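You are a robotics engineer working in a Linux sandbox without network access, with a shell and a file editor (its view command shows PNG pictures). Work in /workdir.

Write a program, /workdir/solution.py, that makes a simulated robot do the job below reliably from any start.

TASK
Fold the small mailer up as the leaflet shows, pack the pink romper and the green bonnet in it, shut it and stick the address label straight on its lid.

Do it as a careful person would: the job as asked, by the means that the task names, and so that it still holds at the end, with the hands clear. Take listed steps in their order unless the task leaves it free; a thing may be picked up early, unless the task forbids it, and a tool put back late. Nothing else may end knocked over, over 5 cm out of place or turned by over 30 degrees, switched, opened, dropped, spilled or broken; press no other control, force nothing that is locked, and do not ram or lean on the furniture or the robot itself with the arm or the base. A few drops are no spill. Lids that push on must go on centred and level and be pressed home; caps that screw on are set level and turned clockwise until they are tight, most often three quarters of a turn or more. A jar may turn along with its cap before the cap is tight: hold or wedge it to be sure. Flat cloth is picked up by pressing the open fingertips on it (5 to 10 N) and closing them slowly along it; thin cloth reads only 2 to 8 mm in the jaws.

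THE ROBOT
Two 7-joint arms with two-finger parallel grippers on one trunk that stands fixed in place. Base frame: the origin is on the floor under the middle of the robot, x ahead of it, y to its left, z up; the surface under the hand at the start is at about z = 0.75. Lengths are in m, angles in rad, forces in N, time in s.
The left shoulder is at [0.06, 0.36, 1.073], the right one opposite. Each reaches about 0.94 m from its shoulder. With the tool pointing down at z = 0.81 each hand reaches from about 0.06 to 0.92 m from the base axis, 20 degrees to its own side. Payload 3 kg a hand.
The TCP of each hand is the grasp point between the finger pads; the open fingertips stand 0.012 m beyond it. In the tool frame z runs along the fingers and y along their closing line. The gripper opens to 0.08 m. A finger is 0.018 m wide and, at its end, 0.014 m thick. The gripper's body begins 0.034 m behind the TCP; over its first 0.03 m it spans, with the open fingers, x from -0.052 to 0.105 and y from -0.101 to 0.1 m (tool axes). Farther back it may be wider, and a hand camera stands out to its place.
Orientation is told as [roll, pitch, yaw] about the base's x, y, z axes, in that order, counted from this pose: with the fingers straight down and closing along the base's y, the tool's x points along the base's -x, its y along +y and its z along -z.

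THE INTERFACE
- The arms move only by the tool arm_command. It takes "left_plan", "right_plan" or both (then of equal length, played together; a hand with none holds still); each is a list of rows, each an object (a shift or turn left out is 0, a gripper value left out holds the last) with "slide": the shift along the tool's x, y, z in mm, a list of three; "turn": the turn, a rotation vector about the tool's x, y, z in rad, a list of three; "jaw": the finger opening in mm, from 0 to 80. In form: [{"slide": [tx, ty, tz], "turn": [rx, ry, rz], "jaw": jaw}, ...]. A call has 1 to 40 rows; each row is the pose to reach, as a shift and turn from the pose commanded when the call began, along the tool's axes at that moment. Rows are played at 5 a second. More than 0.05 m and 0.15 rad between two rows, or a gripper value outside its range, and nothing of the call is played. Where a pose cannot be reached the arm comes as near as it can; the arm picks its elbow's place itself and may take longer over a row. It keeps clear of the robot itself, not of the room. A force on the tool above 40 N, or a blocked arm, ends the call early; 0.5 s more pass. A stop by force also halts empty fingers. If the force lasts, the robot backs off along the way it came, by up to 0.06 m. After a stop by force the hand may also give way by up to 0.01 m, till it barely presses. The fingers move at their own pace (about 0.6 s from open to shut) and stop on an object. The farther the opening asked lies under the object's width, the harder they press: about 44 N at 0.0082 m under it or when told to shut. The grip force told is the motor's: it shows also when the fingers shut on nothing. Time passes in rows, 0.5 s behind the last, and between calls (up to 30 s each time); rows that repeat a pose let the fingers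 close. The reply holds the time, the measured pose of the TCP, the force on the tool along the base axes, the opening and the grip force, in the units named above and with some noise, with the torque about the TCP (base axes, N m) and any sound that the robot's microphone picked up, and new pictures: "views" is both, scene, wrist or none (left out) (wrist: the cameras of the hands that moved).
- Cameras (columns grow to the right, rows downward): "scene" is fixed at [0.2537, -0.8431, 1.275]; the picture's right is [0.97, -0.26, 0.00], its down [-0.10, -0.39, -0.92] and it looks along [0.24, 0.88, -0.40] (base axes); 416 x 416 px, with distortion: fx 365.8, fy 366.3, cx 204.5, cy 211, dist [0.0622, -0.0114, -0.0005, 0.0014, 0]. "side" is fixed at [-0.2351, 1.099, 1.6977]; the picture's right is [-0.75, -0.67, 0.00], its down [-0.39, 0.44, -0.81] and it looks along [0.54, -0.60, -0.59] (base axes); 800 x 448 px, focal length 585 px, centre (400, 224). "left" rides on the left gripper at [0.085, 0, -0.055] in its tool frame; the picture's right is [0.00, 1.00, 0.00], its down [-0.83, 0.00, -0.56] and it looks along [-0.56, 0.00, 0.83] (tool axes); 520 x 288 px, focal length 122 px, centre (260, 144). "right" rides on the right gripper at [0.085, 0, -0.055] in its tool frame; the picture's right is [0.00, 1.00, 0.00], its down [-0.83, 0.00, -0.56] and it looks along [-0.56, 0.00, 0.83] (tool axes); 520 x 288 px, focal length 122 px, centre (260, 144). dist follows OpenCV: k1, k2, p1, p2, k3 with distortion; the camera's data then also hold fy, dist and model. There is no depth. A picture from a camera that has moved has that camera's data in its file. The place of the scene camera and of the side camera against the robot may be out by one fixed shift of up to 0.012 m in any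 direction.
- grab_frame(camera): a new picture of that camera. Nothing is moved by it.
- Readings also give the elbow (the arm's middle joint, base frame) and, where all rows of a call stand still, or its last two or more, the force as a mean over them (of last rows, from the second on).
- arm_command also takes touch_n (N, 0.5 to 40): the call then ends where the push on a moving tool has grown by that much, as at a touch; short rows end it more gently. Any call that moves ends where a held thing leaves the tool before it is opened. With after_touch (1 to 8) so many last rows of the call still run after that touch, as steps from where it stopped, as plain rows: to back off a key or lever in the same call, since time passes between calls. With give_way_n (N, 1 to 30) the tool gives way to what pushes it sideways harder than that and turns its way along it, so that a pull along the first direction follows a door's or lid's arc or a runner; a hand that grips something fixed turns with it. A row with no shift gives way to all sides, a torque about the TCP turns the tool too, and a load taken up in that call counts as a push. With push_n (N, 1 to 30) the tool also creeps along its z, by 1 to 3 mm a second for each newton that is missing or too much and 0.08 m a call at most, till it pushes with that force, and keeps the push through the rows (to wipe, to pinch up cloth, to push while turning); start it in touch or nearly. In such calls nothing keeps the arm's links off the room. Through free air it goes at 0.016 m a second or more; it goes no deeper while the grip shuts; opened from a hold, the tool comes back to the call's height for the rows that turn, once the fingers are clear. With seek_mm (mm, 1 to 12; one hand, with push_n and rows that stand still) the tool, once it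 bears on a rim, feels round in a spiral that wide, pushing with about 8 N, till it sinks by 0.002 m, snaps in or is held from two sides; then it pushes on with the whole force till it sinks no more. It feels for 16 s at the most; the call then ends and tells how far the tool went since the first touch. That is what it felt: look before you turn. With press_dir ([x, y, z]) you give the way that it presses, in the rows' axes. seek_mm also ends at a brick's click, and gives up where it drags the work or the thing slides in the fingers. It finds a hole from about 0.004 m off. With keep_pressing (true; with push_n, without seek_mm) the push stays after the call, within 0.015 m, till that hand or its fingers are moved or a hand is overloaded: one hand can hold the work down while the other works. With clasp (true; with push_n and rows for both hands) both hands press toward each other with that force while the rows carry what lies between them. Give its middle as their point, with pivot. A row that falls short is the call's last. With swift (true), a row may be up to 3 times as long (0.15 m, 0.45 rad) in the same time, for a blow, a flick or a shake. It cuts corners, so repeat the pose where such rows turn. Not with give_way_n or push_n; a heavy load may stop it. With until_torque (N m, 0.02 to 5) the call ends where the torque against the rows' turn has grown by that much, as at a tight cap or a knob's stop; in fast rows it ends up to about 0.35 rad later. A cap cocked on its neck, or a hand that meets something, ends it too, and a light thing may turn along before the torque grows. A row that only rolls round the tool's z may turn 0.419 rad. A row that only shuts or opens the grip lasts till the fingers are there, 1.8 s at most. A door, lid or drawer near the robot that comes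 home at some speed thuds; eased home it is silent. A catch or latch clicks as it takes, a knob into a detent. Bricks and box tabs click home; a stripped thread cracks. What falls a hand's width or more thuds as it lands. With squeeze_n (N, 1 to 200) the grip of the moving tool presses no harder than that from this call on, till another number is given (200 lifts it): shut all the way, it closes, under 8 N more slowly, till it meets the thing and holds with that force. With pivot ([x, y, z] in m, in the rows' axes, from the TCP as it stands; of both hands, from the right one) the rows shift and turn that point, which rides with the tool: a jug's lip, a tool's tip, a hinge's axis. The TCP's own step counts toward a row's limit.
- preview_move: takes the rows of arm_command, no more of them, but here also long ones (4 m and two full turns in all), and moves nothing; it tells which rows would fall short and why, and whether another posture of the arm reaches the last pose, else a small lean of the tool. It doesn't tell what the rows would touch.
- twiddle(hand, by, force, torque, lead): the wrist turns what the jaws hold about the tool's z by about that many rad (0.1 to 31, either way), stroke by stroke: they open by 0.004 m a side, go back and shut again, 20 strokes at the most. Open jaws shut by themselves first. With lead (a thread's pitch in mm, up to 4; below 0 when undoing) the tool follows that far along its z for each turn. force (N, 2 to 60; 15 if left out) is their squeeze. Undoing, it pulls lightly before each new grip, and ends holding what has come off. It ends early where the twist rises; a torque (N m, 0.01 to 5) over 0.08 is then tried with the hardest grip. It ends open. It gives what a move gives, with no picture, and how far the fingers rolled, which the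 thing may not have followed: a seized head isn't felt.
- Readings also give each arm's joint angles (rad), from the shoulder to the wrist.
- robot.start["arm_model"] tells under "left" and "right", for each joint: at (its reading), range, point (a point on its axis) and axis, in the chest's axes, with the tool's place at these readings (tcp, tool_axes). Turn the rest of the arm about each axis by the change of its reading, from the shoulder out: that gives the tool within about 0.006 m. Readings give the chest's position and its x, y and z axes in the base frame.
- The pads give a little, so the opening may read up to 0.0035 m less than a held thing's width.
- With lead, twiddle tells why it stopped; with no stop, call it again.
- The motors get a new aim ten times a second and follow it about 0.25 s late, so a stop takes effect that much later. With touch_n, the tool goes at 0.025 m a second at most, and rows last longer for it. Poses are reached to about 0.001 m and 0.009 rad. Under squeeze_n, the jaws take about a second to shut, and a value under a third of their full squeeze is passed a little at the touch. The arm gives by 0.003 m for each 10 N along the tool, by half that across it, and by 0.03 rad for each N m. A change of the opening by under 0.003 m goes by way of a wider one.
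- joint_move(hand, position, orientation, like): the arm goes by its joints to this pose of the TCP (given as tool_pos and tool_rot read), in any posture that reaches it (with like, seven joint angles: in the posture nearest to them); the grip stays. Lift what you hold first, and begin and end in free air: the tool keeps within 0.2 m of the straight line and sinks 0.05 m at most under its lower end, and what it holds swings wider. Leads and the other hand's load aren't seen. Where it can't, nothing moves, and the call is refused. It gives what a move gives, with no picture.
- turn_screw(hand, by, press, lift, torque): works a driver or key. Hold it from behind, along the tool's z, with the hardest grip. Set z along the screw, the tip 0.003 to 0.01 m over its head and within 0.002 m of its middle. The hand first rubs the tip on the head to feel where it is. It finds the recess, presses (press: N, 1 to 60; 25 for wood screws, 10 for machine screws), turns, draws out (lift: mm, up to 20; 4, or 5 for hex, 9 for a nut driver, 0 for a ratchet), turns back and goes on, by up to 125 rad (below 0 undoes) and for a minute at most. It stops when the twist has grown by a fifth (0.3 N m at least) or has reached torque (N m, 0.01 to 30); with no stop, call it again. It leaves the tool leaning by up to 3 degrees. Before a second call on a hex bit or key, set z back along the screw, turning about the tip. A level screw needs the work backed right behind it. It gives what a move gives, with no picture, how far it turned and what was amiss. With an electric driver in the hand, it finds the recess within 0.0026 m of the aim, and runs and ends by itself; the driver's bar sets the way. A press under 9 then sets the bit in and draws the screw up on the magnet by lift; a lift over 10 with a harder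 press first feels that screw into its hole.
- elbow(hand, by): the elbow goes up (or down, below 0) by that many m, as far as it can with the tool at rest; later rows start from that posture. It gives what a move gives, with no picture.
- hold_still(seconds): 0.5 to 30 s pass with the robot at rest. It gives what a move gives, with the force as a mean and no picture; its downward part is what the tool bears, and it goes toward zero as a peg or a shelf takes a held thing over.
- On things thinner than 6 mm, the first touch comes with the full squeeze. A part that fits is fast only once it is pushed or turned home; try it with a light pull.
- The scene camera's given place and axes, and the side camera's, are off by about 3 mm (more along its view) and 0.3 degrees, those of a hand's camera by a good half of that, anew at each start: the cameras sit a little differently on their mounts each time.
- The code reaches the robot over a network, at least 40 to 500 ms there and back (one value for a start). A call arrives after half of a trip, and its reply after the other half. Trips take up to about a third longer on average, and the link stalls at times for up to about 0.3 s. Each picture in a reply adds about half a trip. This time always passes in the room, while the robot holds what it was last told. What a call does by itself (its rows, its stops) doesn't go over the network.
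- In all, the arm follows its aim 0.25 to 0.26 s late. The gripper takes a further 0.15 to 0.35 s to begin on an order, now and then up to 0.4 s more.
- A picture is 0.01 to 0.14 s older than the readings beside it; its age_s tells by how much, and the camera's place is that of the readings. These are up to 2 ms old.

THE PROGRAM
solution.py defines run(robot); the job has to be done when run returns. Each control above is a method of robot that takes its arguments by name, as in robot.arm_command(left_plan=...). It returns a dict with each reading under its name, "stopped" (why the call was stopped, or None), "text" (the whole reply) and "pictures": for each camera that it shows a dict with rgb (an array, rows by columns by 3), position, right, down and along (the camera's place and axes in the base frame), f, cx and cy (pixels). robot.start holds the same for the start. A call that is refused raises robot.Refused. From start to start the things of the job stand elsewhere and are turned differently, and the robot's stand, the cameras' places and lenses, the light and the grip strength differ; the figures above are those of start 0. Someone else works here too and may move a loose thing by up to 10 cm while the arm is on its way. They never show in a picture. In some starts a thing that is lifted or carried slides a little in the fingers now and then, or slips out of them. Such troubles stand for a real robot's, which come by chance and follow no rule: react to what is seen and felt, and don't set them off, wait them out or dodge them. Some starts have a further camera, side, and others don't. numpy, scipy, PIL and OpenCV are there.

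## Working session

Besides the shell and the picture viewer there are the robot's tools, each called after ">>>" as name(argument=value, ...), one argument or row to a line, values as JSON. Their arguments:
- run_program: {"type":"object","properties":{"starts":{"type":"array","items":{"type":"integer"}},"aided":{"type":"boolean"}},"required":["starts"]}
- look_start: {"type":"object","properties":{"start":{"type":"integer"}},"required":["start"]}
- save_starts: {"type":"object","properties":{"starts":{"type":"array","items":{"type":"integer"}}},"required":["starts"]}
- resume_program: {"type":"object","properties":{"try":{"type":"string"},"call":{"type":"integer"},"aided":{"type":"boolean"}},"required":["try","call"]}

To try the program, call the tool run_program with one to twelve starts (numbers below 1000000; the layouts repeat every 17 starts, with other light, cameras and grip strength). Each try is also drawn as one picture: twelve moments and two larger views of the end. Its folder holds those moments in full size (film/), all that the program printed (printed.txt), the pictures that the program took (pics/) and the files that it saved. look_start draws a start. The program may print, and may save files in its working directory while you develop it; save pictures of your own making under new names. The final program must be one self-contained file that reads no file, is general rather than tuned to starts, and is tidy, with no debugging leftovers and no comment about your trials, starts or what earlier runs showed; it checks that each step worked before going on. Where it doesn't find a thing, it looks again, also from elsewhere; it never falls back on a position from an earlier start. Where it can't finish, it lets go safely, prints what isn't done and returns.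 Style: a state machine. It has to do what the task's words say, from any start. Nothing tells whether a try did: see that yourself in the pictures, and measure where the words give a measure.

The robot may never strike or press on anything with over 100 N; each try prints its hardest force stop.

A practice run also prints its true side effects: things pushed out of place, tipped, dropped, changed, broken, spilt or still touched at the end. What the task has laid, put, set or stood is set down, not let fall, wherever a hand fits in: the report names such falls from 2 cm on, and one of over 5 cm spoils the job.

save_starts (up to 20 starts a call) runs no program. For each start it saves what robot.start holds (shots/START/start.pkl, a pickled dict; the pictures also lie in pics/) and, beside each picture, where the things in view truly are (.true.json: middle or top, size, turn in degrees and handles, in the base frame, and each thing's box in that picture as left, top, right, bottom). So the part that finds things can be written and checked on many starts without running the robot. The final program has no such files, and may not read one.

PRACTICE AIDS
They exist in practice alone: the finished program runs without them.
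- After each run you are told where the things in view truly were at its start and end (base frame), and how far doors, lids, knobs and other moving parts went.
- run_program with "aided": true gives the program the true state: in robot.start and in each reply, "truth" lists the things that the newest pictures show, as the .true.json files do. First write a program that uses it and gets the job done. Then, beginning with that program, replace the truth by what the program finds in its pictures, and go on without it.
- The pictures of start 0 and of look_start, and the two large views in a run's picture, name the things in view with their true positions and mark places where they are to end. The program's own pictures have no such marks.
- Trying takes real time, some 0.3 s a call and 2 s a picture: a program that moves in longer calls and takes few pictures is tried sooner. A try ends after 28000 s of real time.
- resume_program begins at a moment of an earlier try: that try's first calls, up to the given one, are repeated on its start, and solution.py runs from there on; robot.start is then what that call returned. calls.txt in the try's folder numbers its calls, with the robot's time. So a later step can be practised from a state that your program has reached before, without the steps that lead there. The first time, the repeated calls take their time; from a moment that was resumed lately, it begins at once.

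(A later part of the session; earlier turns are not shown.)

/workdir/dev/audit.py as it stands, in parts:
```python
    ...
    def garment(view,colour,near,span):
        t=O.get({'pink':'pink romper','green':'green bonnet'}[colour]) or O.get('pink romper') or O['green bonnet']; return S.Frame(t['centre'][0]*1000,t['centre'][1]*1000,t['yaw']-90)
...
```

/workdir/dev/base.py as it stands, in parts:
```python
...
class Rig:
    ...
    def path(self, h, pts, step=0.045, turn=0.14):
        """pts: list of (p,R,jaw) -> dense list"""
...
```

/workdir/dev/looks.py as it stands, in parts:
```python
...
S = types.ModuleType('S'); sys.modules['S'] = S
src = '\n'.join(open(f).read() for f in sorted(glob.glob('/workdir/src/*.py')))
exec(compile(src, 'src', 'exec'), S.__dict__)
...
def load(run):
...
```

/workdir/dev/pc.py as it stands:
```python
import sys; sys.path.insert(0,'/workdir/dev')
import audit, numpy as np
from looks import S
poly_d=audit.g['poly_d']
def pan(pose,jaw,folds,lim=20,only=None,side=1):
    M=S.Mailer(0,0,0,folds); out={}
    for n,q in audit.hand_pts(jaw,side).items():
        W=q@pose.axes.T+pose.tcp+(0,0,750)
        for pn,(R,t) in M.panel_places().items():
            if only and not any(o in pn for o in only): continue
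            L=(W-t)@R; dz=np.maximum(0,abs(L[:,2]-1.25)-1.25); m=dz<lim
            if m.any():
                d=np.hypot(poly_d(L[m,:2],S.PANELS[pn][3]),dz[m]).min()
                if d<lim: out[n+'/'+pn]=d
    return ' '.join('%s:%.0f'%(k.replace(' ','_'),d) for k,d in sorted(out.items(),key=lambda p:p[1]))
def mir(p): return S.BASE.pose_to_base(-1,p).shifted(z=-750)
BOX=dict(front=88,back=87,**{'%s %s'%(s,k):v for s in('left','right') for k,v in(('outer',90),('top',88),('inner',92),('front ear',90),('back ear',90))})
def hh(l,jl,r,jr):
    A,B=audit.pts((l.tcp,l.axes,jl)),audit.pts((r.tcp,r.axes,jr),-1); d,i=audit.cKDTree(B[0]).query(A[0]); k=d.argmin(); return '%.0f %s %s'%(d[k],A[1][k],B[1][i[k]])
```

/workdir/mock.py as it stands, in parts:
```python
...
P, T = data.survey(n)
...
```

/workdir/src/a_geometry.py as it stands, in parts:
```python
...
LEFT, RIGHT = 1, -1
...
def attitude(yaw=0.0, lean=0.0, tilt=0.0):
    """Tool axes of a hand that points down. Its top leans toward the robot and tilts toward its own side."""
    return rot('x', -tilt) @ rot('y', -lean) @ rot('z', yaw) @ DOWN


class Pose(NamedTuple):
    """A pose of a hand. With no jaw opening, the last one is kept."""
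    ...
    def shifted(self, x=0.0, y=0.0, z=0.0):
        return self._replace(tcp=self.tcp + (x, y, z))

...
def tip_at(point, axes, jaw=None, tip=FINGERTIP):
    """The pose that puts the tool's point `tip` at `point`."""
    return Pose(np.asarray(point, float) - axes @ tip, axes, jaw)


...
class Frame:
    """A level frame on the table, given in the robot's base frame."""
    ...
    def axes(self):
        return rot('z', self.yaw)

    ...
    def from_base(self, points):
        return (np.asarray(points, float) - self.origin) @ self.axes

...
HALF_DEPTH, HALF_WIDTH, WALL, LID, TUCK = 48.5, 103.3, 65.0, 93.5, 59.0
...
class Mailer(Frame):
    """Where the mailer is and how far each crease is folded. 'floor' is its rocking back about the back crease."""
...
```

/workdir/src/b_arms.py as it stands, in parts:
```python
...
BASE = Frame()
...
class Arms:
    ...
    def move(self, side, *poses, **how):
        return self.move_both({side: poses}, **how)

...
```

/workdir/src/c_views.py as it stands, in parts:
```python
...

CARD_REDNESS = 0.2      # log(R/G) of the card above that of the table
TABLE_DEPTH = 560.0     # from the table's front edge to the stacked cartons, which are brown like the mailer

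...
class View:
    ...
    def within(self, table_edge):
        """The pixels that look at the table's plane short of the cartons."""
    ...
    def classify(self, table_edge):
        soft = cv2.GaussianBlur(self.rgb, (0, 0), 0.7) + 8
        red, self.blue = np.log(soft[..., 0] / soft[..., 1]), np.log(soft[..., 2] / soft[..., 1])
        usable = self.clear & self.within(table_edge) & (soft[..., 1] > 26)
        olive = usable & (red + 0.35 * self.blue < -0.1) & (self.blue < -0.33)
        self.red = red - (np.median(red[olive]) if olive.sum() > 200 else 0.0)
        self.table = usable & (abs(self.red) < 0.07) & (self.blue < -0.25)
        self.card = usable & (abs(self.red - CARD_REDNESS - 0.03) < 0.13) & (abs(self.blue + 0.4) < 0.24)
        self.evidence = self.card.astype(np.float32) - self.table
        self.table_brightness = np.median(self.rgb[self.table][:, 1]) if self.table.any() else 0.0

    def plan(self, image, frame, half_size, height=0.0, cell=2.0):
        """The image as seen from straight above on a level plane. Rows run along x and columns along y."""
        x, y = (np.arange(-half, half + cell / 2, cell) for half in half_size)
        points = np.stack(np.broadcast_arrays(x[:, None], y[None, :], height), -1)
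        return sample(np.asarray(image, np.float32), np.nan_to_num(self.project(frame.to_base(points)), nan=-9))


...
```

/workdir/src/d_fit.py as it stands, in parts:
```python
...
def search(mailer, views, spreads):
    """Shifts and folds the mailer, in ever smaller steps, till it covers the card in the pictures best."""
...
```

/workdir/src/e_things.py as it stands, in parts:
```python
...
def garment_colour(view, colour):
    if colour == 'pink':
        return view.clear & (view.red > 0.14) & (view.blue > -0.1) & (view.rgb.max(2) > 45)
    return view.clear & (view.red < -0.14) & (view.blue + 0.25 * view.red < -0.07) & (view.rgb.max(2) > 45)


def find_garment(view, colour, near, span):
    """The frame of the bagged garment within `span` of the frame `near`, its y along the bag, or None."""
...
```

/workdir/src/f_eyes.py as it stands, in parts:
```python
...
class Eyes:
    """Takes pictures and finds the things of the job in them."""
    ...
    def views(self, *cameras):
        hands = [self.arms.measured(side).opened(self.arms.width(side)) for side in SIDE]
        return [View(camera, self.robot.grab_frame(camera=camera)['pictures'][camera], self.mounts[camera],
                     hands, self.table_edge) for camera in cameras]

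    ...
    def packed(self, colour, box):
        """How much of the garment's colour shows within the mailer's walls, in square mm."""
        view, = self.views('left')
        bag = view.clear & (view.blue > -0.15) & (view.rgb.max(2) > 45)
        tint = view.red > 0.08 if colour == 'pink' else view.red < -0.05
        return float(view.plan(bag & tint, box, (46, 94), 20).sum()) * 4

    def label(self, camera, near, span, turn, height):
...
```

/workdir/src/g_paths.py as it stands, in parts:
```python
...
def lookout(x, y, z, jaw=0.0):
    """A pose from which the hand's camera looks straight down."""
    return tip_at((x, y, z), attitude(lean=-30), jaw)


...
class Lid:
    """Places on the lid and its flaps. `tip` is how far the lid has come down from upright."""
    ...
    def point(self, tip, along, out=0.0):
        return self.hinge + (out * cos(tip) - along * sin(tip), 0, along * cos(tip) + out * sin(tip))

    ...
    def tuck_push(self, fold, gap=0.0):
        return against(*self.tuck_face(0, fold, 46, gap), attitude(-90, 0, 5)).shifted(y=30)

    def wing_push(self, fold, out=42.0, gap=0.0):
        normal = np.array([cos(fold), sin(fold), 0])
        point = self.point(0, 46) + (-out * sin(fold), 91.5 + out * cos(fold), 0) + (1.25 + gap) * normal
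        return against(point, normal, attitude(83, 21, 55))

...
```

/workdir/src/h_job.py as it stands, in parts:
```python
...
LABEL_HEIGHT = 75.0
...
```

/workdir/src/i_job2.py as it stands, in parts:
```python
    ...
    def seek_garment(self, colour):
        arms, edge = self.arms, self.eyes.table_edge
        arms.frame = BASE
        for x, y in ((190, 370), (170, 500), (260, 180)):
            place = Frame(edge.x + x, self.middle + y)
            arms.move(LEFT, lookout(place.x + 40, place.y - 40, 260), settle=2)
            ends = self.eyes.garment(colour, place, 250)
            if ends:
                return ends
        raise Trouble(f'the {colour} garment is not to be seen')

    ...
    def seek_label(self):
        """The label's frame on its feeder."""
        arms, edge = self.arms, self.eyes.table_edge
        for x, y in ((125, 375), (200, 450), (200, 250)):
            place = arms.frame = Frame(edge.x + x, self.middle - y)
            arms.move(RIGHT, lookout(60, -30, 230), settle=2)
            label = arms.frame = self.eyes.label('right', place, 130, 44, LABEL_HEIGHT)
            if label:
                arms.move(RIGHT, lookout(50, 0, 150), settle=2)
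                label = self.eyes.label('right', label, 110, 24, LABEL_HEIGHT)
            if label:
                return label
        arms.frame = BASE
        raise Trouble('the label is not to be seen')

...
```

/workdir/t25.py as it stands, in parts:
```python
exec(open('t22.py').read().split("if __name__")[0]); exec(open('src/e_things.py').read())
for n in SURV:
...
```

```bash
cd /workdir && cat > /tmp/reg.py <<'E'
import sys,glob,os,pickle,math; sys.path.insert(0,'/workdir/dev')
from looks import *
out=[]
for d in sorted(glob.glob('/workdir/runs/06[6-9]*')+glob.glob('/workdir/runs/07*')):
    try: L=load(os.path.basename(d))
    except Exception as e: continue
    g=[];p=[]
    for e in L:
        if None in e['files']: continue
        name={'pink':'pink romper','green':'green bonnet'}.get(e.get('colour'))
        t=(e['truth'] or {}).get(name)
        if e['kind']=='garment':
            v,=views(e); f=S.find_garment(v,e['colour'],S.Frame(*e['near'][:3]),e['span'])
            n=int(S.garment_colour(v,e['colour']).sum())
            if f is None: g.append('%s:NONE'%e['colour'][0])
            elif t: g.append('%s:%.0f/%.0f'%(e['colour'][0],math.hypot(f.x-t['centre'][0]*1000,f.y-t['centre'][1]*1000),(f.yaw-t.get('yaw',90)+180)%180-90))
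            else: g.append('%s:?'%e['colour'][0])
        if e['kind']=='packed':
            v,=views(e); E=S.Eyes(None,None); E.views=lambda *a:[v]; box=S.Mailer(*e['box'])
            inside=t and np.linalg.norm(box.from_base(np.array(t['centre'])*1000)[:2])<90
            p.append('%s%s%.0f'%(e['colour'][0],'+' if inside else '-',E.packed(e['colour'],box)))
    if g or p: print(os.path.basename(d),' '.join(g),'|',' '.join(p))
E
python3 /tmp/reg.py; python3 - <<'E'
def sub(f,a,b,n=1):
    s=open('/workdir/src/'+f).read(); assert s.count(a)==n,(f,a,s.count(a)); open('/workdir/src/'+f,'w').write(s.replace(a,b))
sub('c_views.py','''        red, self.blue = np.log(soft[..., 0] / soft[..., 1]), np.log(soft[..., 2] / soft[..., 1])
        usable = self.clear & self.within(table_edge) & (soft[..., 1] > 26)
        olive = usable & (red + 0.35 * self.blue < -0.1) & (self.blue < -0.33)
        self.red = red - (np.median(red[olive]) if olive.sum() > 200 else 0.0)
        self.table = usable & (abs(self.red) < 0.07) & (self.blue < -0.25)
        self.card = usable & (abs(self.red - CARD_REDNESS - 0.03) < 0.13) & (abs(self.blue + 0.4) < 0.24)
''','''        red, blue = np.log(soft[..., 0] / soft[..., 1]), np.log(soft[..., 2] / soft[..., 1])
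        usable = self.clear & self.within(table_edge) & (soft[..., 1] > 26)
        olive = usable & (red + 0.35 * blue < -0.1) & (blue < -0.3)
        table_red, table_blue = (np.median(red[olive]), np.median(blue[olive])) if olive.sum() > 200 else TABLE_TINT
        self.red, self.blue = red - table_red, blue - table_blue
        self.table = usable & (abs(self.red) < 0.07) & (self.blue < 0.28)
        self.card = usable & (abs(self.red - 0.23) < 0.13) & (abs(self.blue - 0.13) < 0.28)
''')
sub('c_views.py','''CARD_REDNESS = 0.2      # log(R/G) of the card above that of the table
''','''TABLE_TINT = (0.0, -0.55)   # log(R/G) and log(B/G); all other colours are told against the table's, as it is seen
''')
sub('c_views.py','TABLE_DEPTH = 560.0     # from','TABLE_DEPTH = 560.0         # from')
sub('e_things.py','''(view.red > 0.14) & (view.blue > -0.1)''','''(view.red > 0.14) & (view.blue > 0.44)''')
sub('e_things.py','''(view.blue + 0.25 * view.red < -0.07)''','''(view.blue + 0.25 * view.red < 0.5)''')
sub('f_eyes.py','''        bag = view.clear & (view.blue > -0.15) & (view.rgb.max(2) > 45)
        tint = view.red > 0.08 if colour == 'pink' else view.red < -0.05
        return float(view.plan(bag & tint, box, (46, 94), 20).sum()) * 4
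''','''        tint = (view.red > 0.07) & (view.blue > 0.41) if colour == 'pink' else (view.red < -0.05) & (view.blue > 0.2)
        return float(view.plan(tint & view.clear & (view.rgb.max(2) > 45), box, (40, 90), 20).sum()) * 4
''')
E
echo; python3 /tmp/reg.py
```

```text
069_start1 p:2/-0 p:7/-1 | p+2762
069_start3 p:2/1 p:3/1 g:2/1 g:4/2 | p+4805 g+4559
069_start7 p:1/-1 p:5/-1 g:1/0 g:4/3 | p+4172 g+3776
069_start8 p:2/-2 p:3/-0 g:1/3 g:4/2 g:4/0 | p+4074 g+4195
070_start18 p:3/-1 p:7/-2 p:7/-4 g:1/5 g:3/0 | p-0 p+3941 g-0 g+4322
070_start20 p:3/2 p:6/1 g:1/-1 g:26/3 g:1/-0 g:4/1 | p-44 p+4911 g-0 g+4669
070_start21 p:2/-0 p:3/-4 g:4/-2 g:4/3 | p-60 p+5463 g-0 g+4723
070_start22 p:5/-1 p:6/-0 g:3/-1 g:11/2 g:3/3 g:NONE g:NONE g:NONE g:NONE | p-0 p+3935 g-0 g+912 g+944 g+896
070_start24 p:1/-1 p:5/0 g:2/1 g:3/2 g:NONE g:NONE g:31/-20 | p-0 p+3886 g-0 g+344 g+343 g+1104
070_start27 p:2/1 p:4/-4 g:4/2 g:3/3 | p-0 p+4560 g-0 g+2402
070_start29 p:4/2 p:6/0 g:1/1 g:3/2 | p-0 p+4603 g-0 g+4442
070_start30 p:3/2 p:3/1 g:3/3 g:2/-3 | p-0 p+4076 g-0 g+4028
070_start33 p:3/3 p:4/0 g:1/2 g:4/2 | p-2 p+3772 g-0 g+4458

069_start1 p:2/-0 p:7/-1 | p+3240
069_start3 p:2/1 p:3/1 g:3/-3 g:4/2 | p+4713 g+4559
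069_start7 p:1/-1 p:5/-1 g:1/0 g:4/3 | p+4683 g+3792
069_start8 p:3/-2 p:3/-0 g:1/3 g:4/2 g:4/0 | p+4141 g+4190
070_start18 p:2/-1 p:7/-2 p:7/-4 g:1/5 g:3/0 | p-0 p+4564 g-0 g+4313
070_start20 p:1/1 p:6/0 g:1/-1 g:26/3 g:1/-0 g:4/1 | p-0 p+5011 g-0 g+4669
070_start21 p:1/-0 p:3/-4 g:4/-2 g:4/1 | p-6 p+5312 g-0 g+4723
070_start22 p:5/-1 p:6/-0 g:3/-1 g:11/2 g:3/3 g:NONE g:NONE g:NONE g:NONE | p-0 p+4220 g-0 g+4789 g+4742 g+4757
070_start24 p:1/-2 p:4/1 g:2/1 g:3/2 g:NONE g:NONE g:31/-20 | p-0 p+4818 g-0 g+4455 g+4467 g+3381
070_start27 p:2/1 p:4/-4 g:4/2 g:3/3 | p-0 p+5033 g-0 g+2402
070_start29 p:3/2 p:6/0 g:1/1 g:3/1 | p-0 p+4890 g-0 g+4425
070_start30 p:4/2 p:3/1 g:3/3 g:2/-3 | p-0 p+4334 g-0 g+4028
070_start33 p:3/2 p:4/-0 g:1/2 g:4/1 | p-0 p+4092 g-0 g+4457
```

```bash
cd /workdir && grep -h "seek_garment\|GARMENT" runs/070_start22/trace.txt runs/070_start24/trace.txt runs/070_start18/trace.txt| sed -E 's/\[[a-z].*//' | cut -c1-230; grep -B14 -A3 "slipped off" runs/070_start22/trace.txt | sed -E 's/ (li|lo|lt|lbe|lfe|rw|lw|LID|tu)-?[0-9]+\b//g' | cut -c1-200
```

```text
233 t512 seek_garment:1422  L(631.2 227.6 261.3)F(0 -0 0)w0.2  
   GARMENT pink got [586. 242. -85.] true ([0.591, 0.241, 0.758], -84.0, 0)
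   GARMENT pink got [590. 247. -84.] true ([0.591, 0.241, 0.758], -84.0, 0)
255 t548 seek_garment:1422  L(628.7 230.8 254.2)F(1 -0 -1)w0.0  
   GARMENT green got [510. 367.   4.] true ([0.513, 0.367, 0.759], -175.0, 3)
   GARMENT green got [453. 405.   6.] true ([0.454, 0.416, 0.759], -176.0, 3)
   GARMENT green got [451. 416.   7.] true ([0.454, 0.416, 0.759], -176.0, 3)
286 t599 seek_garment:1422  L(628.3 229.8 257.6)F(0 -0 -0)w0.0  
   GARMENT green got None true ([0.556, -0.111, 0.778], 0, None)
288 t601 seek_garment:1422  L(609.0 360.8 257.8)F(0 0 0)w0.0  
   GARMENT green got None true ([0.556, -0.111, 0.778], 0, None)
290 t603 seek_garment:1422  L(680.2 91.1 259.7)F(-1 -1 0)w0.0 | left hand out of reach, approached as far as the arm can: row 7 (row 7: the arm is stretched; short by 0.012 m and 0.0 rad)  
301 t619 seek_garment:1422  L(628.5 230.1 259.1)F(-0 1 0)w0.0  
   GARMENT green got None true ([0.556, -0.111, 0.778], 0, None)
303 t621 seek_garment:1422  L(608.2 361.5 261.2)F(1 -1 -0)w0.0  
   GARMENT green got None true ([0.556, -0.111, 0.778], 0, None)
305 t624 seek_garment:1422  L(682.6 98.5 261.1)F(-0 0 1)w0.0 | left hand out of reach, approached as far as the arm can: row 7 (row 7: the arm is stretched; short by 0.021 m and 0.0 rad)  
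215 t543 seek_garment:1422  L(482.6 378.0 263.5)F(-1 -0 -0)w0.1  
   GARMENT pink got [430. 368. -87.] true ([0.431, 0.367, 0.758], -86.0, 0)
   GARMENT pink got [432. 372. -86.] true ([0.431, 0.367, 0.758], -86.0, 0)
237 t586 seek_garment:1422  L(478.7 381.2 257.2)F(-0 -0 0)w0.0  
   GARMENT green got [388. 495.  16.] true ([0.388, 0.493, 0.759], -165.0, 3)
   GARMENT green got [385. 495.  17.] true ([0.388, 0.493, 0.759], -165.0, 3)
264 t638 seek_garment:1422  L(477.9 378.3 258.4)F(1 -1 -0)w0.0  
   GARMENT green got None true ([0.552, -0.013, 0.776], 0, None)
266 t640 seek_garment:1422  L(459.5 508.2 260.9)F(0 -1 0)w0.0
   GARMENT green got None true ([0.552, -0.013, 0.776], 0, None)
268 t643 seek_garment:1422  L(549.0 190.2 259.3)F(0 0 -1)w0.0  
   GARMENT green got [562.  16. -20.] true ([0.552, -0.013, 0.776], 0, None)
203 t469 seek_garment:1422  L(681.1 279.4 260.1)F(1 0 1)w0.0  
   GARMENT pink got [625. 272. -98.] true ([0.627, 0.27, 0.758], -97.0, 0)
   GARMENT pink got [556. 273. -99.] true ([0.549, 0.271, 0.758], -97.0, 0)
   GARMENT pink got [ 556.  272. -101.] true ([0.549, 0.271, 0.758], -97.0, 0)
229 t512 seek_garment:1422  L(681.4 279.8 256.8)F(-0 0 0)w0.4  
   GARMENT green got [605. 398.  -3.] true ([0.606, 0.399, 0.759], -8.0, 3)
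   GARMENT green got [604. 401.  -8.] true ([0.606, 0.399, 0.759], -8.0, 3)
97 t220 fold_ears:1311  l(-55.4 68.4 40.6)F(-1 1 11)w2.6 R(86.7 -144.2 34.8)F(1 0 -0)w0.0  [fr77 rbe-1 rfe82 box(557 -71 1) y0 t0]
98 t223 fold_ears:1312  l(-55.8 69.4 40.5)F(-1 3 9)w2.6 R(34.2 -113.0 39.5)F(1 -1 0)w0.0  [ba85 fr78 rbe85 rfe82 rt1 box(556 -71 1) y0 t1]
99 t230 fold_ears:1313 hold_still l(-55.7 69.1 40.4)F(0 1 7)w2.7  [ba84 fr78 rbe86 rfe82 rt1 box(556 -71 1) y0 t0]
100 t232 fold_ears:1314  l(-55.7 68.9 40.3)F(-2 1 10)w2.6 R(14.0 -189.6 137.7)F(0 0 -1)w0.0  [ba80 fr78 rbe49 rt1 box(556 -71 1) y0 t0]
101 t236 fold_ears:1315  l(-55.6 68.6 40.5)F(-0 -0 10)w2.6 R(32.6 -187.5 36.2)F(0 1 -0)w80.2  [fr77 rbe49 rfe82 rt1 box(557 -71 1) y0 t0]
102 t240 fold_ears:1316  l(-55.5 68.7 40.5)F(1 0 6)w2.6 R(21.7 -129.6 33.5)F(0 -1 1)w79.9  [fr77 rbe141 rfe82 rt1 box(557 -71 1) y0 t0]
103 t259 fold_ears:1317 hold_still l(-55.4 69.0 39.8)F(-0 1 10)w2.6  [fr77 rbe133 rfe82 rt1 box(557 -70 1) y0 t0]
104 t261 fold_ears:1318  l(-55.5 68.8 39.8)F(-0 -1 9)w2.6 R(-12.9 -199.1 135.1)F(-0 0 0)w79.8  [ba70 fr77 rbe79 rfe82 rt1 box(557 -71 1) y0 t0]
   LOOK 105 0.7s err(0.2 0.1 0.2) mis 0.025/0.023 ba-2 rfe+0 rbe+5  true(556.7 -71.1 -0.1) ba70 fr77 rbe79 rfe82 rt1 box(557 -71 1) y0 t0
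108 t265 raise_flap:1331  L(-56.5 83.9 79.0)F(-1 -1 0)w2.6 R(1.9 -252.8 165.3)F(0 -1 0)w0.0  [ba70 fr64 rfe82 rt1 box(558 -62 36) y1 t16]
109 t266 raise_flap:1332  R(0.1 -253.1 74.2)F(0 0 0)w0.0  [ba70 fr64 rt1 box(557 -62 35) y1 t16]
110 t268 raise_flap:1333  R(0.2 -214.8 74.2)F(-0 1 1)w0.0  [ba70 fr63 rbe78 rfe82 ro-1 box(557 -62 34) y1 t17]
111 t270 raise_flap:1334  L(-55.6 69.0 41.4)F(-2 3 12)w2.6 R(0.7 -189.2 74.1)F(-0 -0 0)w0.0  [fr77 rbe78 rfe82 ro1 box(559 -72 1) y1 t0]
   LOOK 112 0.6s err(-1.6 1.6 -0.5) mis 0.011/0.017 ro+3  true(559.1 -72.4 0.6) fr77 rbe78 rfe82 ro1 box(559 -72 1) y1 t0
!! TROUBLE the right flap slipped off the fingers
115 t274 clear_hands:1677  l(-56.4 68.6 41.4)F(-1 3 12)w2.6 R(0.4 -216.2 228.7)F(1 0 -1)w0.0  [ba70 fr77 rfe82 box(559 -72 1) y1 t0]
116 t276 let_go_wall:1065  L(-56.4 68.5 38.4)F(-0 -0 -0)w29.8  [ba70 fr78 rfe82 box(559 -72 0) y1 t0]
117 t277 let_go_wall:1066  L(-95.2 90.5 150.1)F(1 0 0)w29.8  [ba70 fr78 box(559 -72 0) y1 t0]
```

```bash
cd /workdir && python3 - <<'E'
import re,glob,os
for d in sorted(glob.glob('runs/069*')+glob.glob('runs/070*')):
    st=None; k=0; out=[]
    for l in open(d+'/trace.txt'):
        if l.startswith('=='): st=l.split()[1]; k=0
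        if 'raise_flap' in l:
            k+=1
            g=lambda p:(re.search(p,l) or [0,''])[1]
            if k in(1,3): out.append('%s z%s t%s fr%s ba%s'%(st[5],g(r'box\(\S+ \S+ (\S+)\)'),g(r'\) y\S+ t(\d+)'),g(r'fr(\d+)'),g(r'ba(\d+)')) if k==1 else 'o'+g(st[5]+r'o(-?\d+)'))
            if k==4: out.append('o'+g(st[5]+r'o(-?\d+)')+' |')
    if out: print(os.path.basename(d),' '.join(out))
E
grep -i "grip" runs/070_start22/calls.txt | head -3
```

```text
069_start1 r z49 t16 fr70 ba74 o o38 | l z36 t20 fr83 ba90 o o39 |
069_start3 r z49 t16 fr70 ba75 o2 o41 | l z36 t20 fr83 ba90 o o37 |
069_start5 r z49 t16 fr69 ba71 o1 o40 |
069_start7 r z50 t16 fr70 ba72 o1 o39 | l z36 t20 fr83 ba91 o o38 |
069_start8 r z48 t16 fr70 ba74 o2 o40 | l z36 t20 fr83 ba90 o o38 |
070_start18 r z49 t16 fr70 ba73 o1 o39 | l z37 t21 fr83 ba88 o o38 |
070_start20 r z51 t14 fr72 ba75 o1 o40 | l z1 t0 fr83 ba90 l z36 t20 fr83 ba90 o o38 |
070_start21 r z51 t15 fr73 ba73 o1 o40 | l z36 t20 fr83 ba90 o o40 |
070_start22 r z36 t16 fr64 ba70 o-1 o1 | r z48 t16 fr70 ba70 o2 o42 | l z37 t21 fr83 ba91 o o38 |
070_start24 r z51 t15 fr73 ba74 o o39 | l z36 t20 fr83 ba89 o o39 |
070_start27 r z52 t13 fr75 ba74 o o39 | l z37 t21 fr83 ba90 o o38 |
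070_start29 r z49 t14 fr73 ba73 o1 o40 | l z37 t20 fr83 ba91 o o40 |
070_start30 r z49 t16 fr70 ba74 o2 o40 | l z37 t20 fr83 ba90 o o42 |
070_start33 r z49 t16 fr70 ba74 o1 o39 | l z36 t20 fr83 ba90 o o39 |
```

```bash
cd /workdir && python3 - <<'E'
def sub(f,a,b,n=1):
    s=open('/workdir/src/'+f).read(); assert s.count(a)==n,(f,a,s.count(a)); open('/workdir/src/'+f,'w').write(s.replace(a,b))
sub('i_job2.py','''            arms.move(LEFT, lookout(place.x + 40, place.y - 40, 260), settle=2)
            ends = self.eyes.garment(colour, place, 250)
            if ends:
''','''            arms.move(LEFT, lookout(min(place.x + 40, 655), place.y - 40, 260), settle=2)
            ends = self.eyes.garment(colour, place, 250)
            if ends and np.linalg.norm(ends[0].origin - self.box.origin) > HALF_WIDTH + 25:
''')
sub('i_job2.py','''            label = arms.frame = self.eyes.label('right', place, 130, 44, LABEL_HEIGHT)
            if label:
                arms.move(RIGHT, lookout(50, 0, 150), settle=2)
                label = self.eyes.label('right', label, 110, 24, LABEL_HEIGHT)
            if label:
                return label
        arms.frame = BASE
''','''            label = self.eyes.label('right', place, 130, 44, LABEL_HEIGHT)
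            if label:
                arms.frame = label
                arms.move(RIGHT, lookout(50, 0, 150), settle=2)
                label = self.eyes.label('right', label, 110, 24, LABEL_HEIGHT)
            if label:
                return label
''')
E
python3 build.py fall=0 recover=1 && python3 mock.py 9 | tail -2; python3 dev/audit.py 9 3 | grep -v pinch_up; python3 - <<'E'
import sys; sys.path.insert(0,'/workdir/dev')
from pc import *
lid=S.Lid(88); st=lid.tuck_push(0,22)
F=dict(BOX,tuck=0,lid=0)
def path(ps,F,n=5):
    for a,b in zip(ps,ps[1:]):
        for s in np.linspace(0,1,n)[1:]:
            R=a.axes@S.Rotation.from_rotvec(s*S.Rotation.from_matrix(a.axes.T@b.axes).as_rotvec()).as_matrix()
            p=S.Pose(a.tcp*(1-s)+b.tcp*s,R); print(np.round(p.point()),pan(p,0,F))
path([S.tip_at((-20,90,270),st.axes),st.shifted(z=65),st],F)
print(); e=lid.tuck_push(52,25); w=lid.wing_push(0,gap=24)
path([e,e.shifted(5,25,30),S.tip_at((30,130,270),S.attitude()),w.shifted(0,75,70),w.shifted(0,40,20)],dict(F,tuck=58))
E
```

```text
The mailer is packed, shut and labelled.
END rub_label t=849 wall=4
layout 9
The mailer is packed, shut and labelled.
END rub_label t=852 wall=3
  hands raise_front:1203<raise_front 18 fin- palm
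  hands latch:1364<fold_left 18 palm blk
  hands latch:1366<fold_left 10 palm blk
  hands latch:1369<fold_left 14 palm blk
layout 3
The mailer is packed, shut and labelled.
END rub_label t=853 wall=3
   fold_ears:1313<fold_left bagged navy top 0 l l7
   fold_ears:1314<fold_left bagged navy top 5 l l7
   fold_ears:1316<fold_left bagged navy top 8 l blk
   fold_ears:1317<fold_left bagged navy top 0 l tip+
   fold_ears:1318<fold_left bagged navy top 15 l palm
   raise_flap:1334<fold_left bagged navy top 9 l tip+
   pick_garment:1435<pack_romper bagged navy top 11 l fin+
[  7.  75. 270.] 
[ 35.  60. 270.] 
[ 62.  45. 271.] 
[ 89.  30. 271.] 
[ 89.  30. 254.] 
[ 89.  30. 238.] 
[ 89.  30. 222.] tip-/tuck:13
[ 89.  30. 206.] tip-/tuck:13 fin-/tuck:13

[ 47.  34. 217.] 
[ 48.  40. 224.] 
[ 50.  47. 232.] 
[ 51.  53. 239.] 
[ 46.  72. 247.] 
[ 41.  91. 255.] 
[ 35. 111. 262.] 
[ 30. 130. 270.] 
[ 44. 150. 248.] 
[ 58. 170. 226.] 
[ 74. 191. 205.] 
[ 91. 214. 184.] 
[ 91. 205. 172.] 
[ 91. 196. 159.] 
[ 91. 188. 147.] 
[ 91. 179. 134.] 
```

>>> run_program(
  starts=[34,44,36,45,37,39,41,40,48,49,42,43],
  aided=true,
)

```text
start 34: the program ran to its end; ended at 894 s after 399 calls; force stops 0; side effects: none; picture: runs/072_start34/film.png
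truly, at the start (base frame, m): small mailer middle [0.341, 0.1, 0.751], turned -88.0 degrees; pink romper middle [0.355, 0.414, 0.758], turned -3.0 degrees; small mailer inside top [0.345, 0.101, 0.753], turned -88.0 degrees; green bonnet middle [0.319, 0.537, 0.759], turned 48.0 degrees; address label middle [0.291, -0.298, 0.825], turned -80.0 degrees; small mailer right lid wing middle [0.505, -0.009, 0.751], turned to 0.0 degrees (shut 90.0, open 0.0); small mailer lid middle [0.501, 0.106, 0.751], turned to -0.0 degrees (shut 90.0, open 0.0); small mailer right back ear middle [0.424, -0.018, 0.751], turned to 0.0 degrees (shut 90.0, open 0.0); small mailer back wall middle [0.422, 0.103, 0.751], turned to -0.0 degrees (shut 90.0, open 0.0); small mailer tuck flap middle [0.577, 0.109, 0.751], turned to -0.0 degrees (shut 90.0, open 0.0); bagged navy top middle [0.617, 0.527, 0.782], turned -88.0 degrees; small mailer right outer wall middle [0.346, -0.035, 0.751], turned to -0.0 degrees (shut 90.0, open 0.0); small mailer right wall top middle [0.347, -0.071, 0.751], turned to -0.0 degrees (shut 90.0, open 0.0); small mailer left lid wing middle [0.496, 0.222, 0.751], turned to 0.0 degrees (shut 90.0, open 0.0); small mailer left inner wall middle [0.333, 0.307, 0.751], turned to -0.0 degrees (shut 90.0, open 0.0); small mailer left back ear middle [0.416, 0.224, 0.751], turned to 0.0 degrees (shut 90.0, open 0.0)
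truly, at the end (base frame, m): small mailer middle [0.549, 0.055, 0.751], turned -89.0 degrees; pink romper middle [0.551, 0.057, 0.76]; small mailer inside top [0.553, 0.055, 0.753], turned -89.0 degrees; green bonnet middle [0.54, 0.088, 0.769]; address label middle [0.553, 0.058, 0.816], turned -87.0 degrees; small mailer right wall top middle [0.551, -0.045, 0.817], turned to 83.8 degrees (shut 90.0, open 0.0); small mailer left wall top middle [0.547, 0.155, 0.817], turned to 84.6 degrees (shut 90.0, open 0.0); small mailer right lid wing middle [0.553, -0.037, 0.791], turned to 89.1 degrees (shut 90.0, open 0.0); small mailer left lid wing middle [0.55, 0.147, 0.791], turned to 89.1 degrees (shut 90.0, open 0.0); small mailer right outer wall middle [0.551, -0.049, 0.784], turned to 89.6 degrees (shut 90.0, open 0.0); small mailer left outer wall middle [0.547, 0.159, 0.784], turned to 89.6 degrees (shut 90.0, open 0.0); small mailer right front ear middle [0.522, -0.046, 0.783], turned to 89.4 degrees (shut 90.0, open 0.0); small mailer right inner wall middle [0.551, -0.041, 0.786], turned to 95.6 degrees (shut 90.0, open 0.0); small mailer left inner wall middle [0.547, 0.151, 0.786], turned to 94.8 degrees (shut 90.0, open 0.0); small mailer left front ear middle [0.519, 0.155, 0.783], turned to 89.4 degrees (shut 90.0, open 0.0); small mailer left back ear middle [0.574, 0.156, 0.782], turned to 89.4 degrees (shut 90.0, open 0.0)
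truly, parts that move: small mailer right lid wing turns from 90 (shut) to 0 (open) degrees: 0 at the start, -0.7 to 148.6 on the way, 89.1 at the end; small mailer lid turns from 90 (shut) to 0 (open) degrees: -0 at the start, -1.8 to 92.3 on the way, 92.1 at the end; small mailer right back ear turns from 90 (shut) to 0 (open) degrees: 0 at the start, -1.1 to 133.7 on the way, 89.4 at the end; small mailer back wall turns from 90 (shut) to 0 (open) degrees: -0 at the start, -0 to 91.2 on the way, 90.5 at the end; small mailer tuck flap turns from 90 (shut) to 0 (open) degrees: -0 at the start, -0.9 to 117.6 on the way, 87.4 at the end; small mailer right outer wall turns from 90 (shut) to 0 (open) degrees: -0 at the start, -0 to 90.4 on the way, 89.6 at the end; small mailer right wall top turns from 90 (shut) to 0 (open) degrees: -0 at the start, -0 to 95.1 on the way, 83.8 at the end; small mailer left lid wing turns from 90 (shut) to 0 (open) degrees: 0 at the start, 0 to 141 on the way, 89.1 at the end
TROUBLE raise_front 43 the mailer does not look as it should
Could not fold the front wall up: the mailer does not look as it should.
The mailer is packed, shut and labelled.
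END rub_label t=892 wall=1919

start 44: the program ran to its end; ended at 940 s after 383 calls; force stops 0; side effects: none; picture: runs/072_start44/film.png
truly, at the start (base frame, m): small mailer middle [0.347, 0.1, 0.751], turned -90.0 degrees; pink romper middle [0.34, 0.424, 0.758], turned -15.0 degrees; small mailer inside top [0.351, 0.1, 0.753], turned -90.0 degrees; green bonnet middle [0.352, 0.58, 0.759], turned -179.0 degrees; address label middle [0.293, -0.284, 0.825], turned -71.0 degrees; small mailer left inner wall middle [0.347, 0.307, 0.751], turned to -0.0 degrees (shut 90.0, open 0.0); small mailer left wall top middle [0.347, 0.272, 0.751], turned to -0.0 degrees (shut 90.0, open 0.0); small mailer left outer wall middle [0.347, 0.236, 0.751], turned to -0.0 degrees (shut 90.0, open 0.0); small mailer left back ear middle [0.427, 0.221, 0.751], turned to 0.0 degrees (shut 90.0, open 0.0); small mailer left front ear middle [0.268, 0.221, 0.751], turned to -0.0 degrees (shut 90.0, open 0.0); small mailer right lid wing middle [0.507, -0.016, 0.751], turned to 0.0 degrees (shut 90.0, open 0.0); small mailer tuck flap middle [0.583, 0.1, 0.751], turned to -0.0 degrees (shut 90.0, open 0.0); small mailer left lid wing middle [0.507, 0.216, 0.751], turned to 0.0 degrees (shut 90.0, open 0.0); small mailer lid middle [0.507, 0.1, 0.751], turned to -0.0 degrees (shut 90.0, open 0.0); bagged navy top middle [0.617, 0.527, 0.782], turned -88.0 degrees; front flap middle [0.879, 0.165, 0.877], turned to 0.0 degrees (shut 0.0, open 90.0)
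truly, at the end (base frame, m): small mailer middle [0.554, 0.053, 0.751], turned -90.0 degrees; pink romper middle [0.55, 0.052, 0.76]; small mailer inside top [0.558, 0.053, 0.753], turned -90.0 degrees; green bonnet middle [0.532, 0.057, 0.774]; address label middle [0.556, 0.056, 0.816], turned -90.0 degrees; small mailer right wall top middle [0.554, -0.047, 0.817], turned to 84.1 degrees (shut 90.0, open 0.0); small mailer left wall top middle [0.553, 0.154, 0.817], turned to 88.1 degrees (shut 90.0, open 0.0); small mailer right lid wing middle [0.556, -0.038, 0.791], turned to 90.5 degrees (shut 90.0, open 0.0); small mailer right outer wall middle [0.554, -0.05, 0.784], turned to 89.6 degrees (shut 90.0, open 0.0); small mailer left lid wing middle [0.556, 0.146, 0.791], turned to 89.1 degrees (shut 90.0, open 0.0); small mailer left outer wall middle [0.553, 0.157, 0.784], turned to 89.6 degrees (shut 90.0, open 0.0); small mailer right front ear middle [0.525, -0.047, 0.784], turned to 89.4 degrees (shut 90.0, open 0.0); small mailer right inner wall middle [0.554, -0.043, 0.786], turned to 95.2 degrees (shut 90.0, open 0.0); small mailer left front ear middle [0.524, 0.153, 0.784], turned to 89.4 degrees (shut 90.0, open 0.0); small mailer left inner wall middle [0.553, 0.15, 0.785], turned to 91.2 degrees (shut 90.0, open 0.0); small mailer right back ear middle [0.581, -0.047, 0.782], turned to 89.4 degrees (shut 90.0, open 0.0)
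truly, parts that move: small mailer left inner wall turns from 90 (shut) to 0 (open) degrees: -0 at the start, -0 to 107.8 on the way, 91.2 at the end; small mailer left wall top turns from 90 (shut) to 0 (open) degrees: -0 at the start, -0.8 to 99.1 on the way, 88.1 at the end; small mailer left outer wall turns from 90 (shut) to 0 (open) degrees: -0 at the start, -0.2 to 90.4 on the way, 89.6 at the end; small mailer left back ear turns from 90 (shut) to 0 (open) degrees: 0 at the start, -3.4 to 140.3 on the way, 89.4 at the end; small mailer left front ear turns from 90 (shut) to 0 (open) degrees: -0 at the start, -4.2 to 143.6 on the way, 89.4 at the end; small mailer right lid wing turns from 90 (shut) to 0 (open) degrees: 0 at the start, -1.5 to 152.4 on the way, 90.5 at the end; small mailer tuck flap turns from 90 (shut) to 0 (open) degrees: -0 at the start, -0.4 to 113.9 on the way, 87.5 at the end; small mailer left lid wing turns from 90 (shut) to 0 (open) degrees: 0 at the start, 0 to 140.4 on the way, 89.1 at the end
The mailer is packed, shut and labelled.
END rub_label t=937 wall=1854

start 36: the program ran to its end; ended at 914 s after 406 calls; force stops 0; side effects: none; picture: runs/072_start36/film.png
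truly, at the start (base frame, m): small mailer middle [0.414, 0.099, 0.751], turned -93.0 degrees; pink romper middle [0.357, 0.588, 0.758], turned -171.0 degrees; small mailer inside top [0.417, 0.099, 0.753], turned -93.0 degrees; green bonnet middle [0.404, 0.462, 0.759], turned -26.0 degrees; address label middle [0.356, -0.254, 0.825], turned -96.0 degrees; small mailer right lid wing middle [0.567, -0.024, 0.751], turned to 0.0 degrees (shut 90.0, open 0.0); small mailer right back ear middle [0.487, -0.026, 0.751], turned to 0.0 degrees (shut 90.0, open 0.0); small mailer lid middle [0.574, 0.091, 0.751], turned to -0.0 degrees (shut 90.0, open 0.0); small mailer tuck flap middle [0.649, 0.087, 0.751], turned to -0.0 degrees (shut 90.0, open 0.0); small mailer back wall middle [0.495, 0.095, 0.751], turned to -0.0 degrees (shut 90.0, open 0.0); small mailer right outer wall middle [0.407, -0.037, 0.751], turned to -0.0 degrees (shut 90.0, open 0.0); small mailer right wall top middle [0.405, -0.073, 0.751], turned to -0.0 degrees (shut 90.0, open 0.0); small mailer right inner wall middle [0.403, -0.107, 0.751], turned to -0.0 degrees (shut 90.0, open 0.0); small mailer left lid wing middle [0.579, 0.207, 0.751], turned to 0.0 degrees (shut 90.0, open 0.0); small mailer left inner wall middle [0.424, 0.306, 0.751], turned to -0.0 degrees (shut 90.0, open 0.0); small mailer right front ear middle [0.328, -0.018, 0.751], turned to -0.0 degrees (shut 90.0, open 0.0)
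truly, at the end (base frame, m): small mailer middle [0.555, 0.056, 0.751], turned -89.0 degrees; pink romper middle [0.572, 0.037, 0.76]; green bonnet middle [0.539, 0.05, 0.765]; address label middle [0.554, 0.069, 0.816], turned -76.0 degrees; small mailer left wall top middle [0.554, 0.156, 0.817], turned to 85.9 degrees (shut 90.0, open 0.0); small mailer right wall top middle [0.556, -0.045, 0.817], turned to 83.4 degrees (shut 90.0, open 0.0); small mailer left lid wing middle [0.558, 0.148, 0.791], turned to 89.1 degrees (shut 90.0, open 0.0); small mailer left outer wall middle [0.554, 0.159, 0.784], turned to 89.6 degrees (shut 90.0, open 0.0); small mailer left front ear middle [0.524, 0.155, 0.784], turned to 89.4 degrees (shut 90.0, open 0.0); small mailer left inner wall middle [0.554, 0.152, 0.785], turned to 93.5 degrees (shut 90.0, open 0.0); small mailer right lid wing middle [0.56, -0.037, 0.791], turned to 89.1 degrees (shut 90.0, open 0.0); small mailer right outer wall middle [0.556, -0.048, 0.784], turned to 89.6 degrees (shut 90.0, open 0.0); small mailer right front ear middle [0.527, -0.045, 0.784], turned to 89.4 degrees (shut 90.0, open 0.0); small mailer right inner wall middle [0.556, -0.041, 0.786], turned to 95.9 degrees (shut 90.0, open 0.0); small mailer left back ear middle [0.581, 0.156, 0.783], turned to 89.4 degrees (shut 90.0, open 0.0); small mailer right back ear middle [0.584, -0.044, 0.783], turned to 89.4 degrees (shut 90.0, open 0.0)
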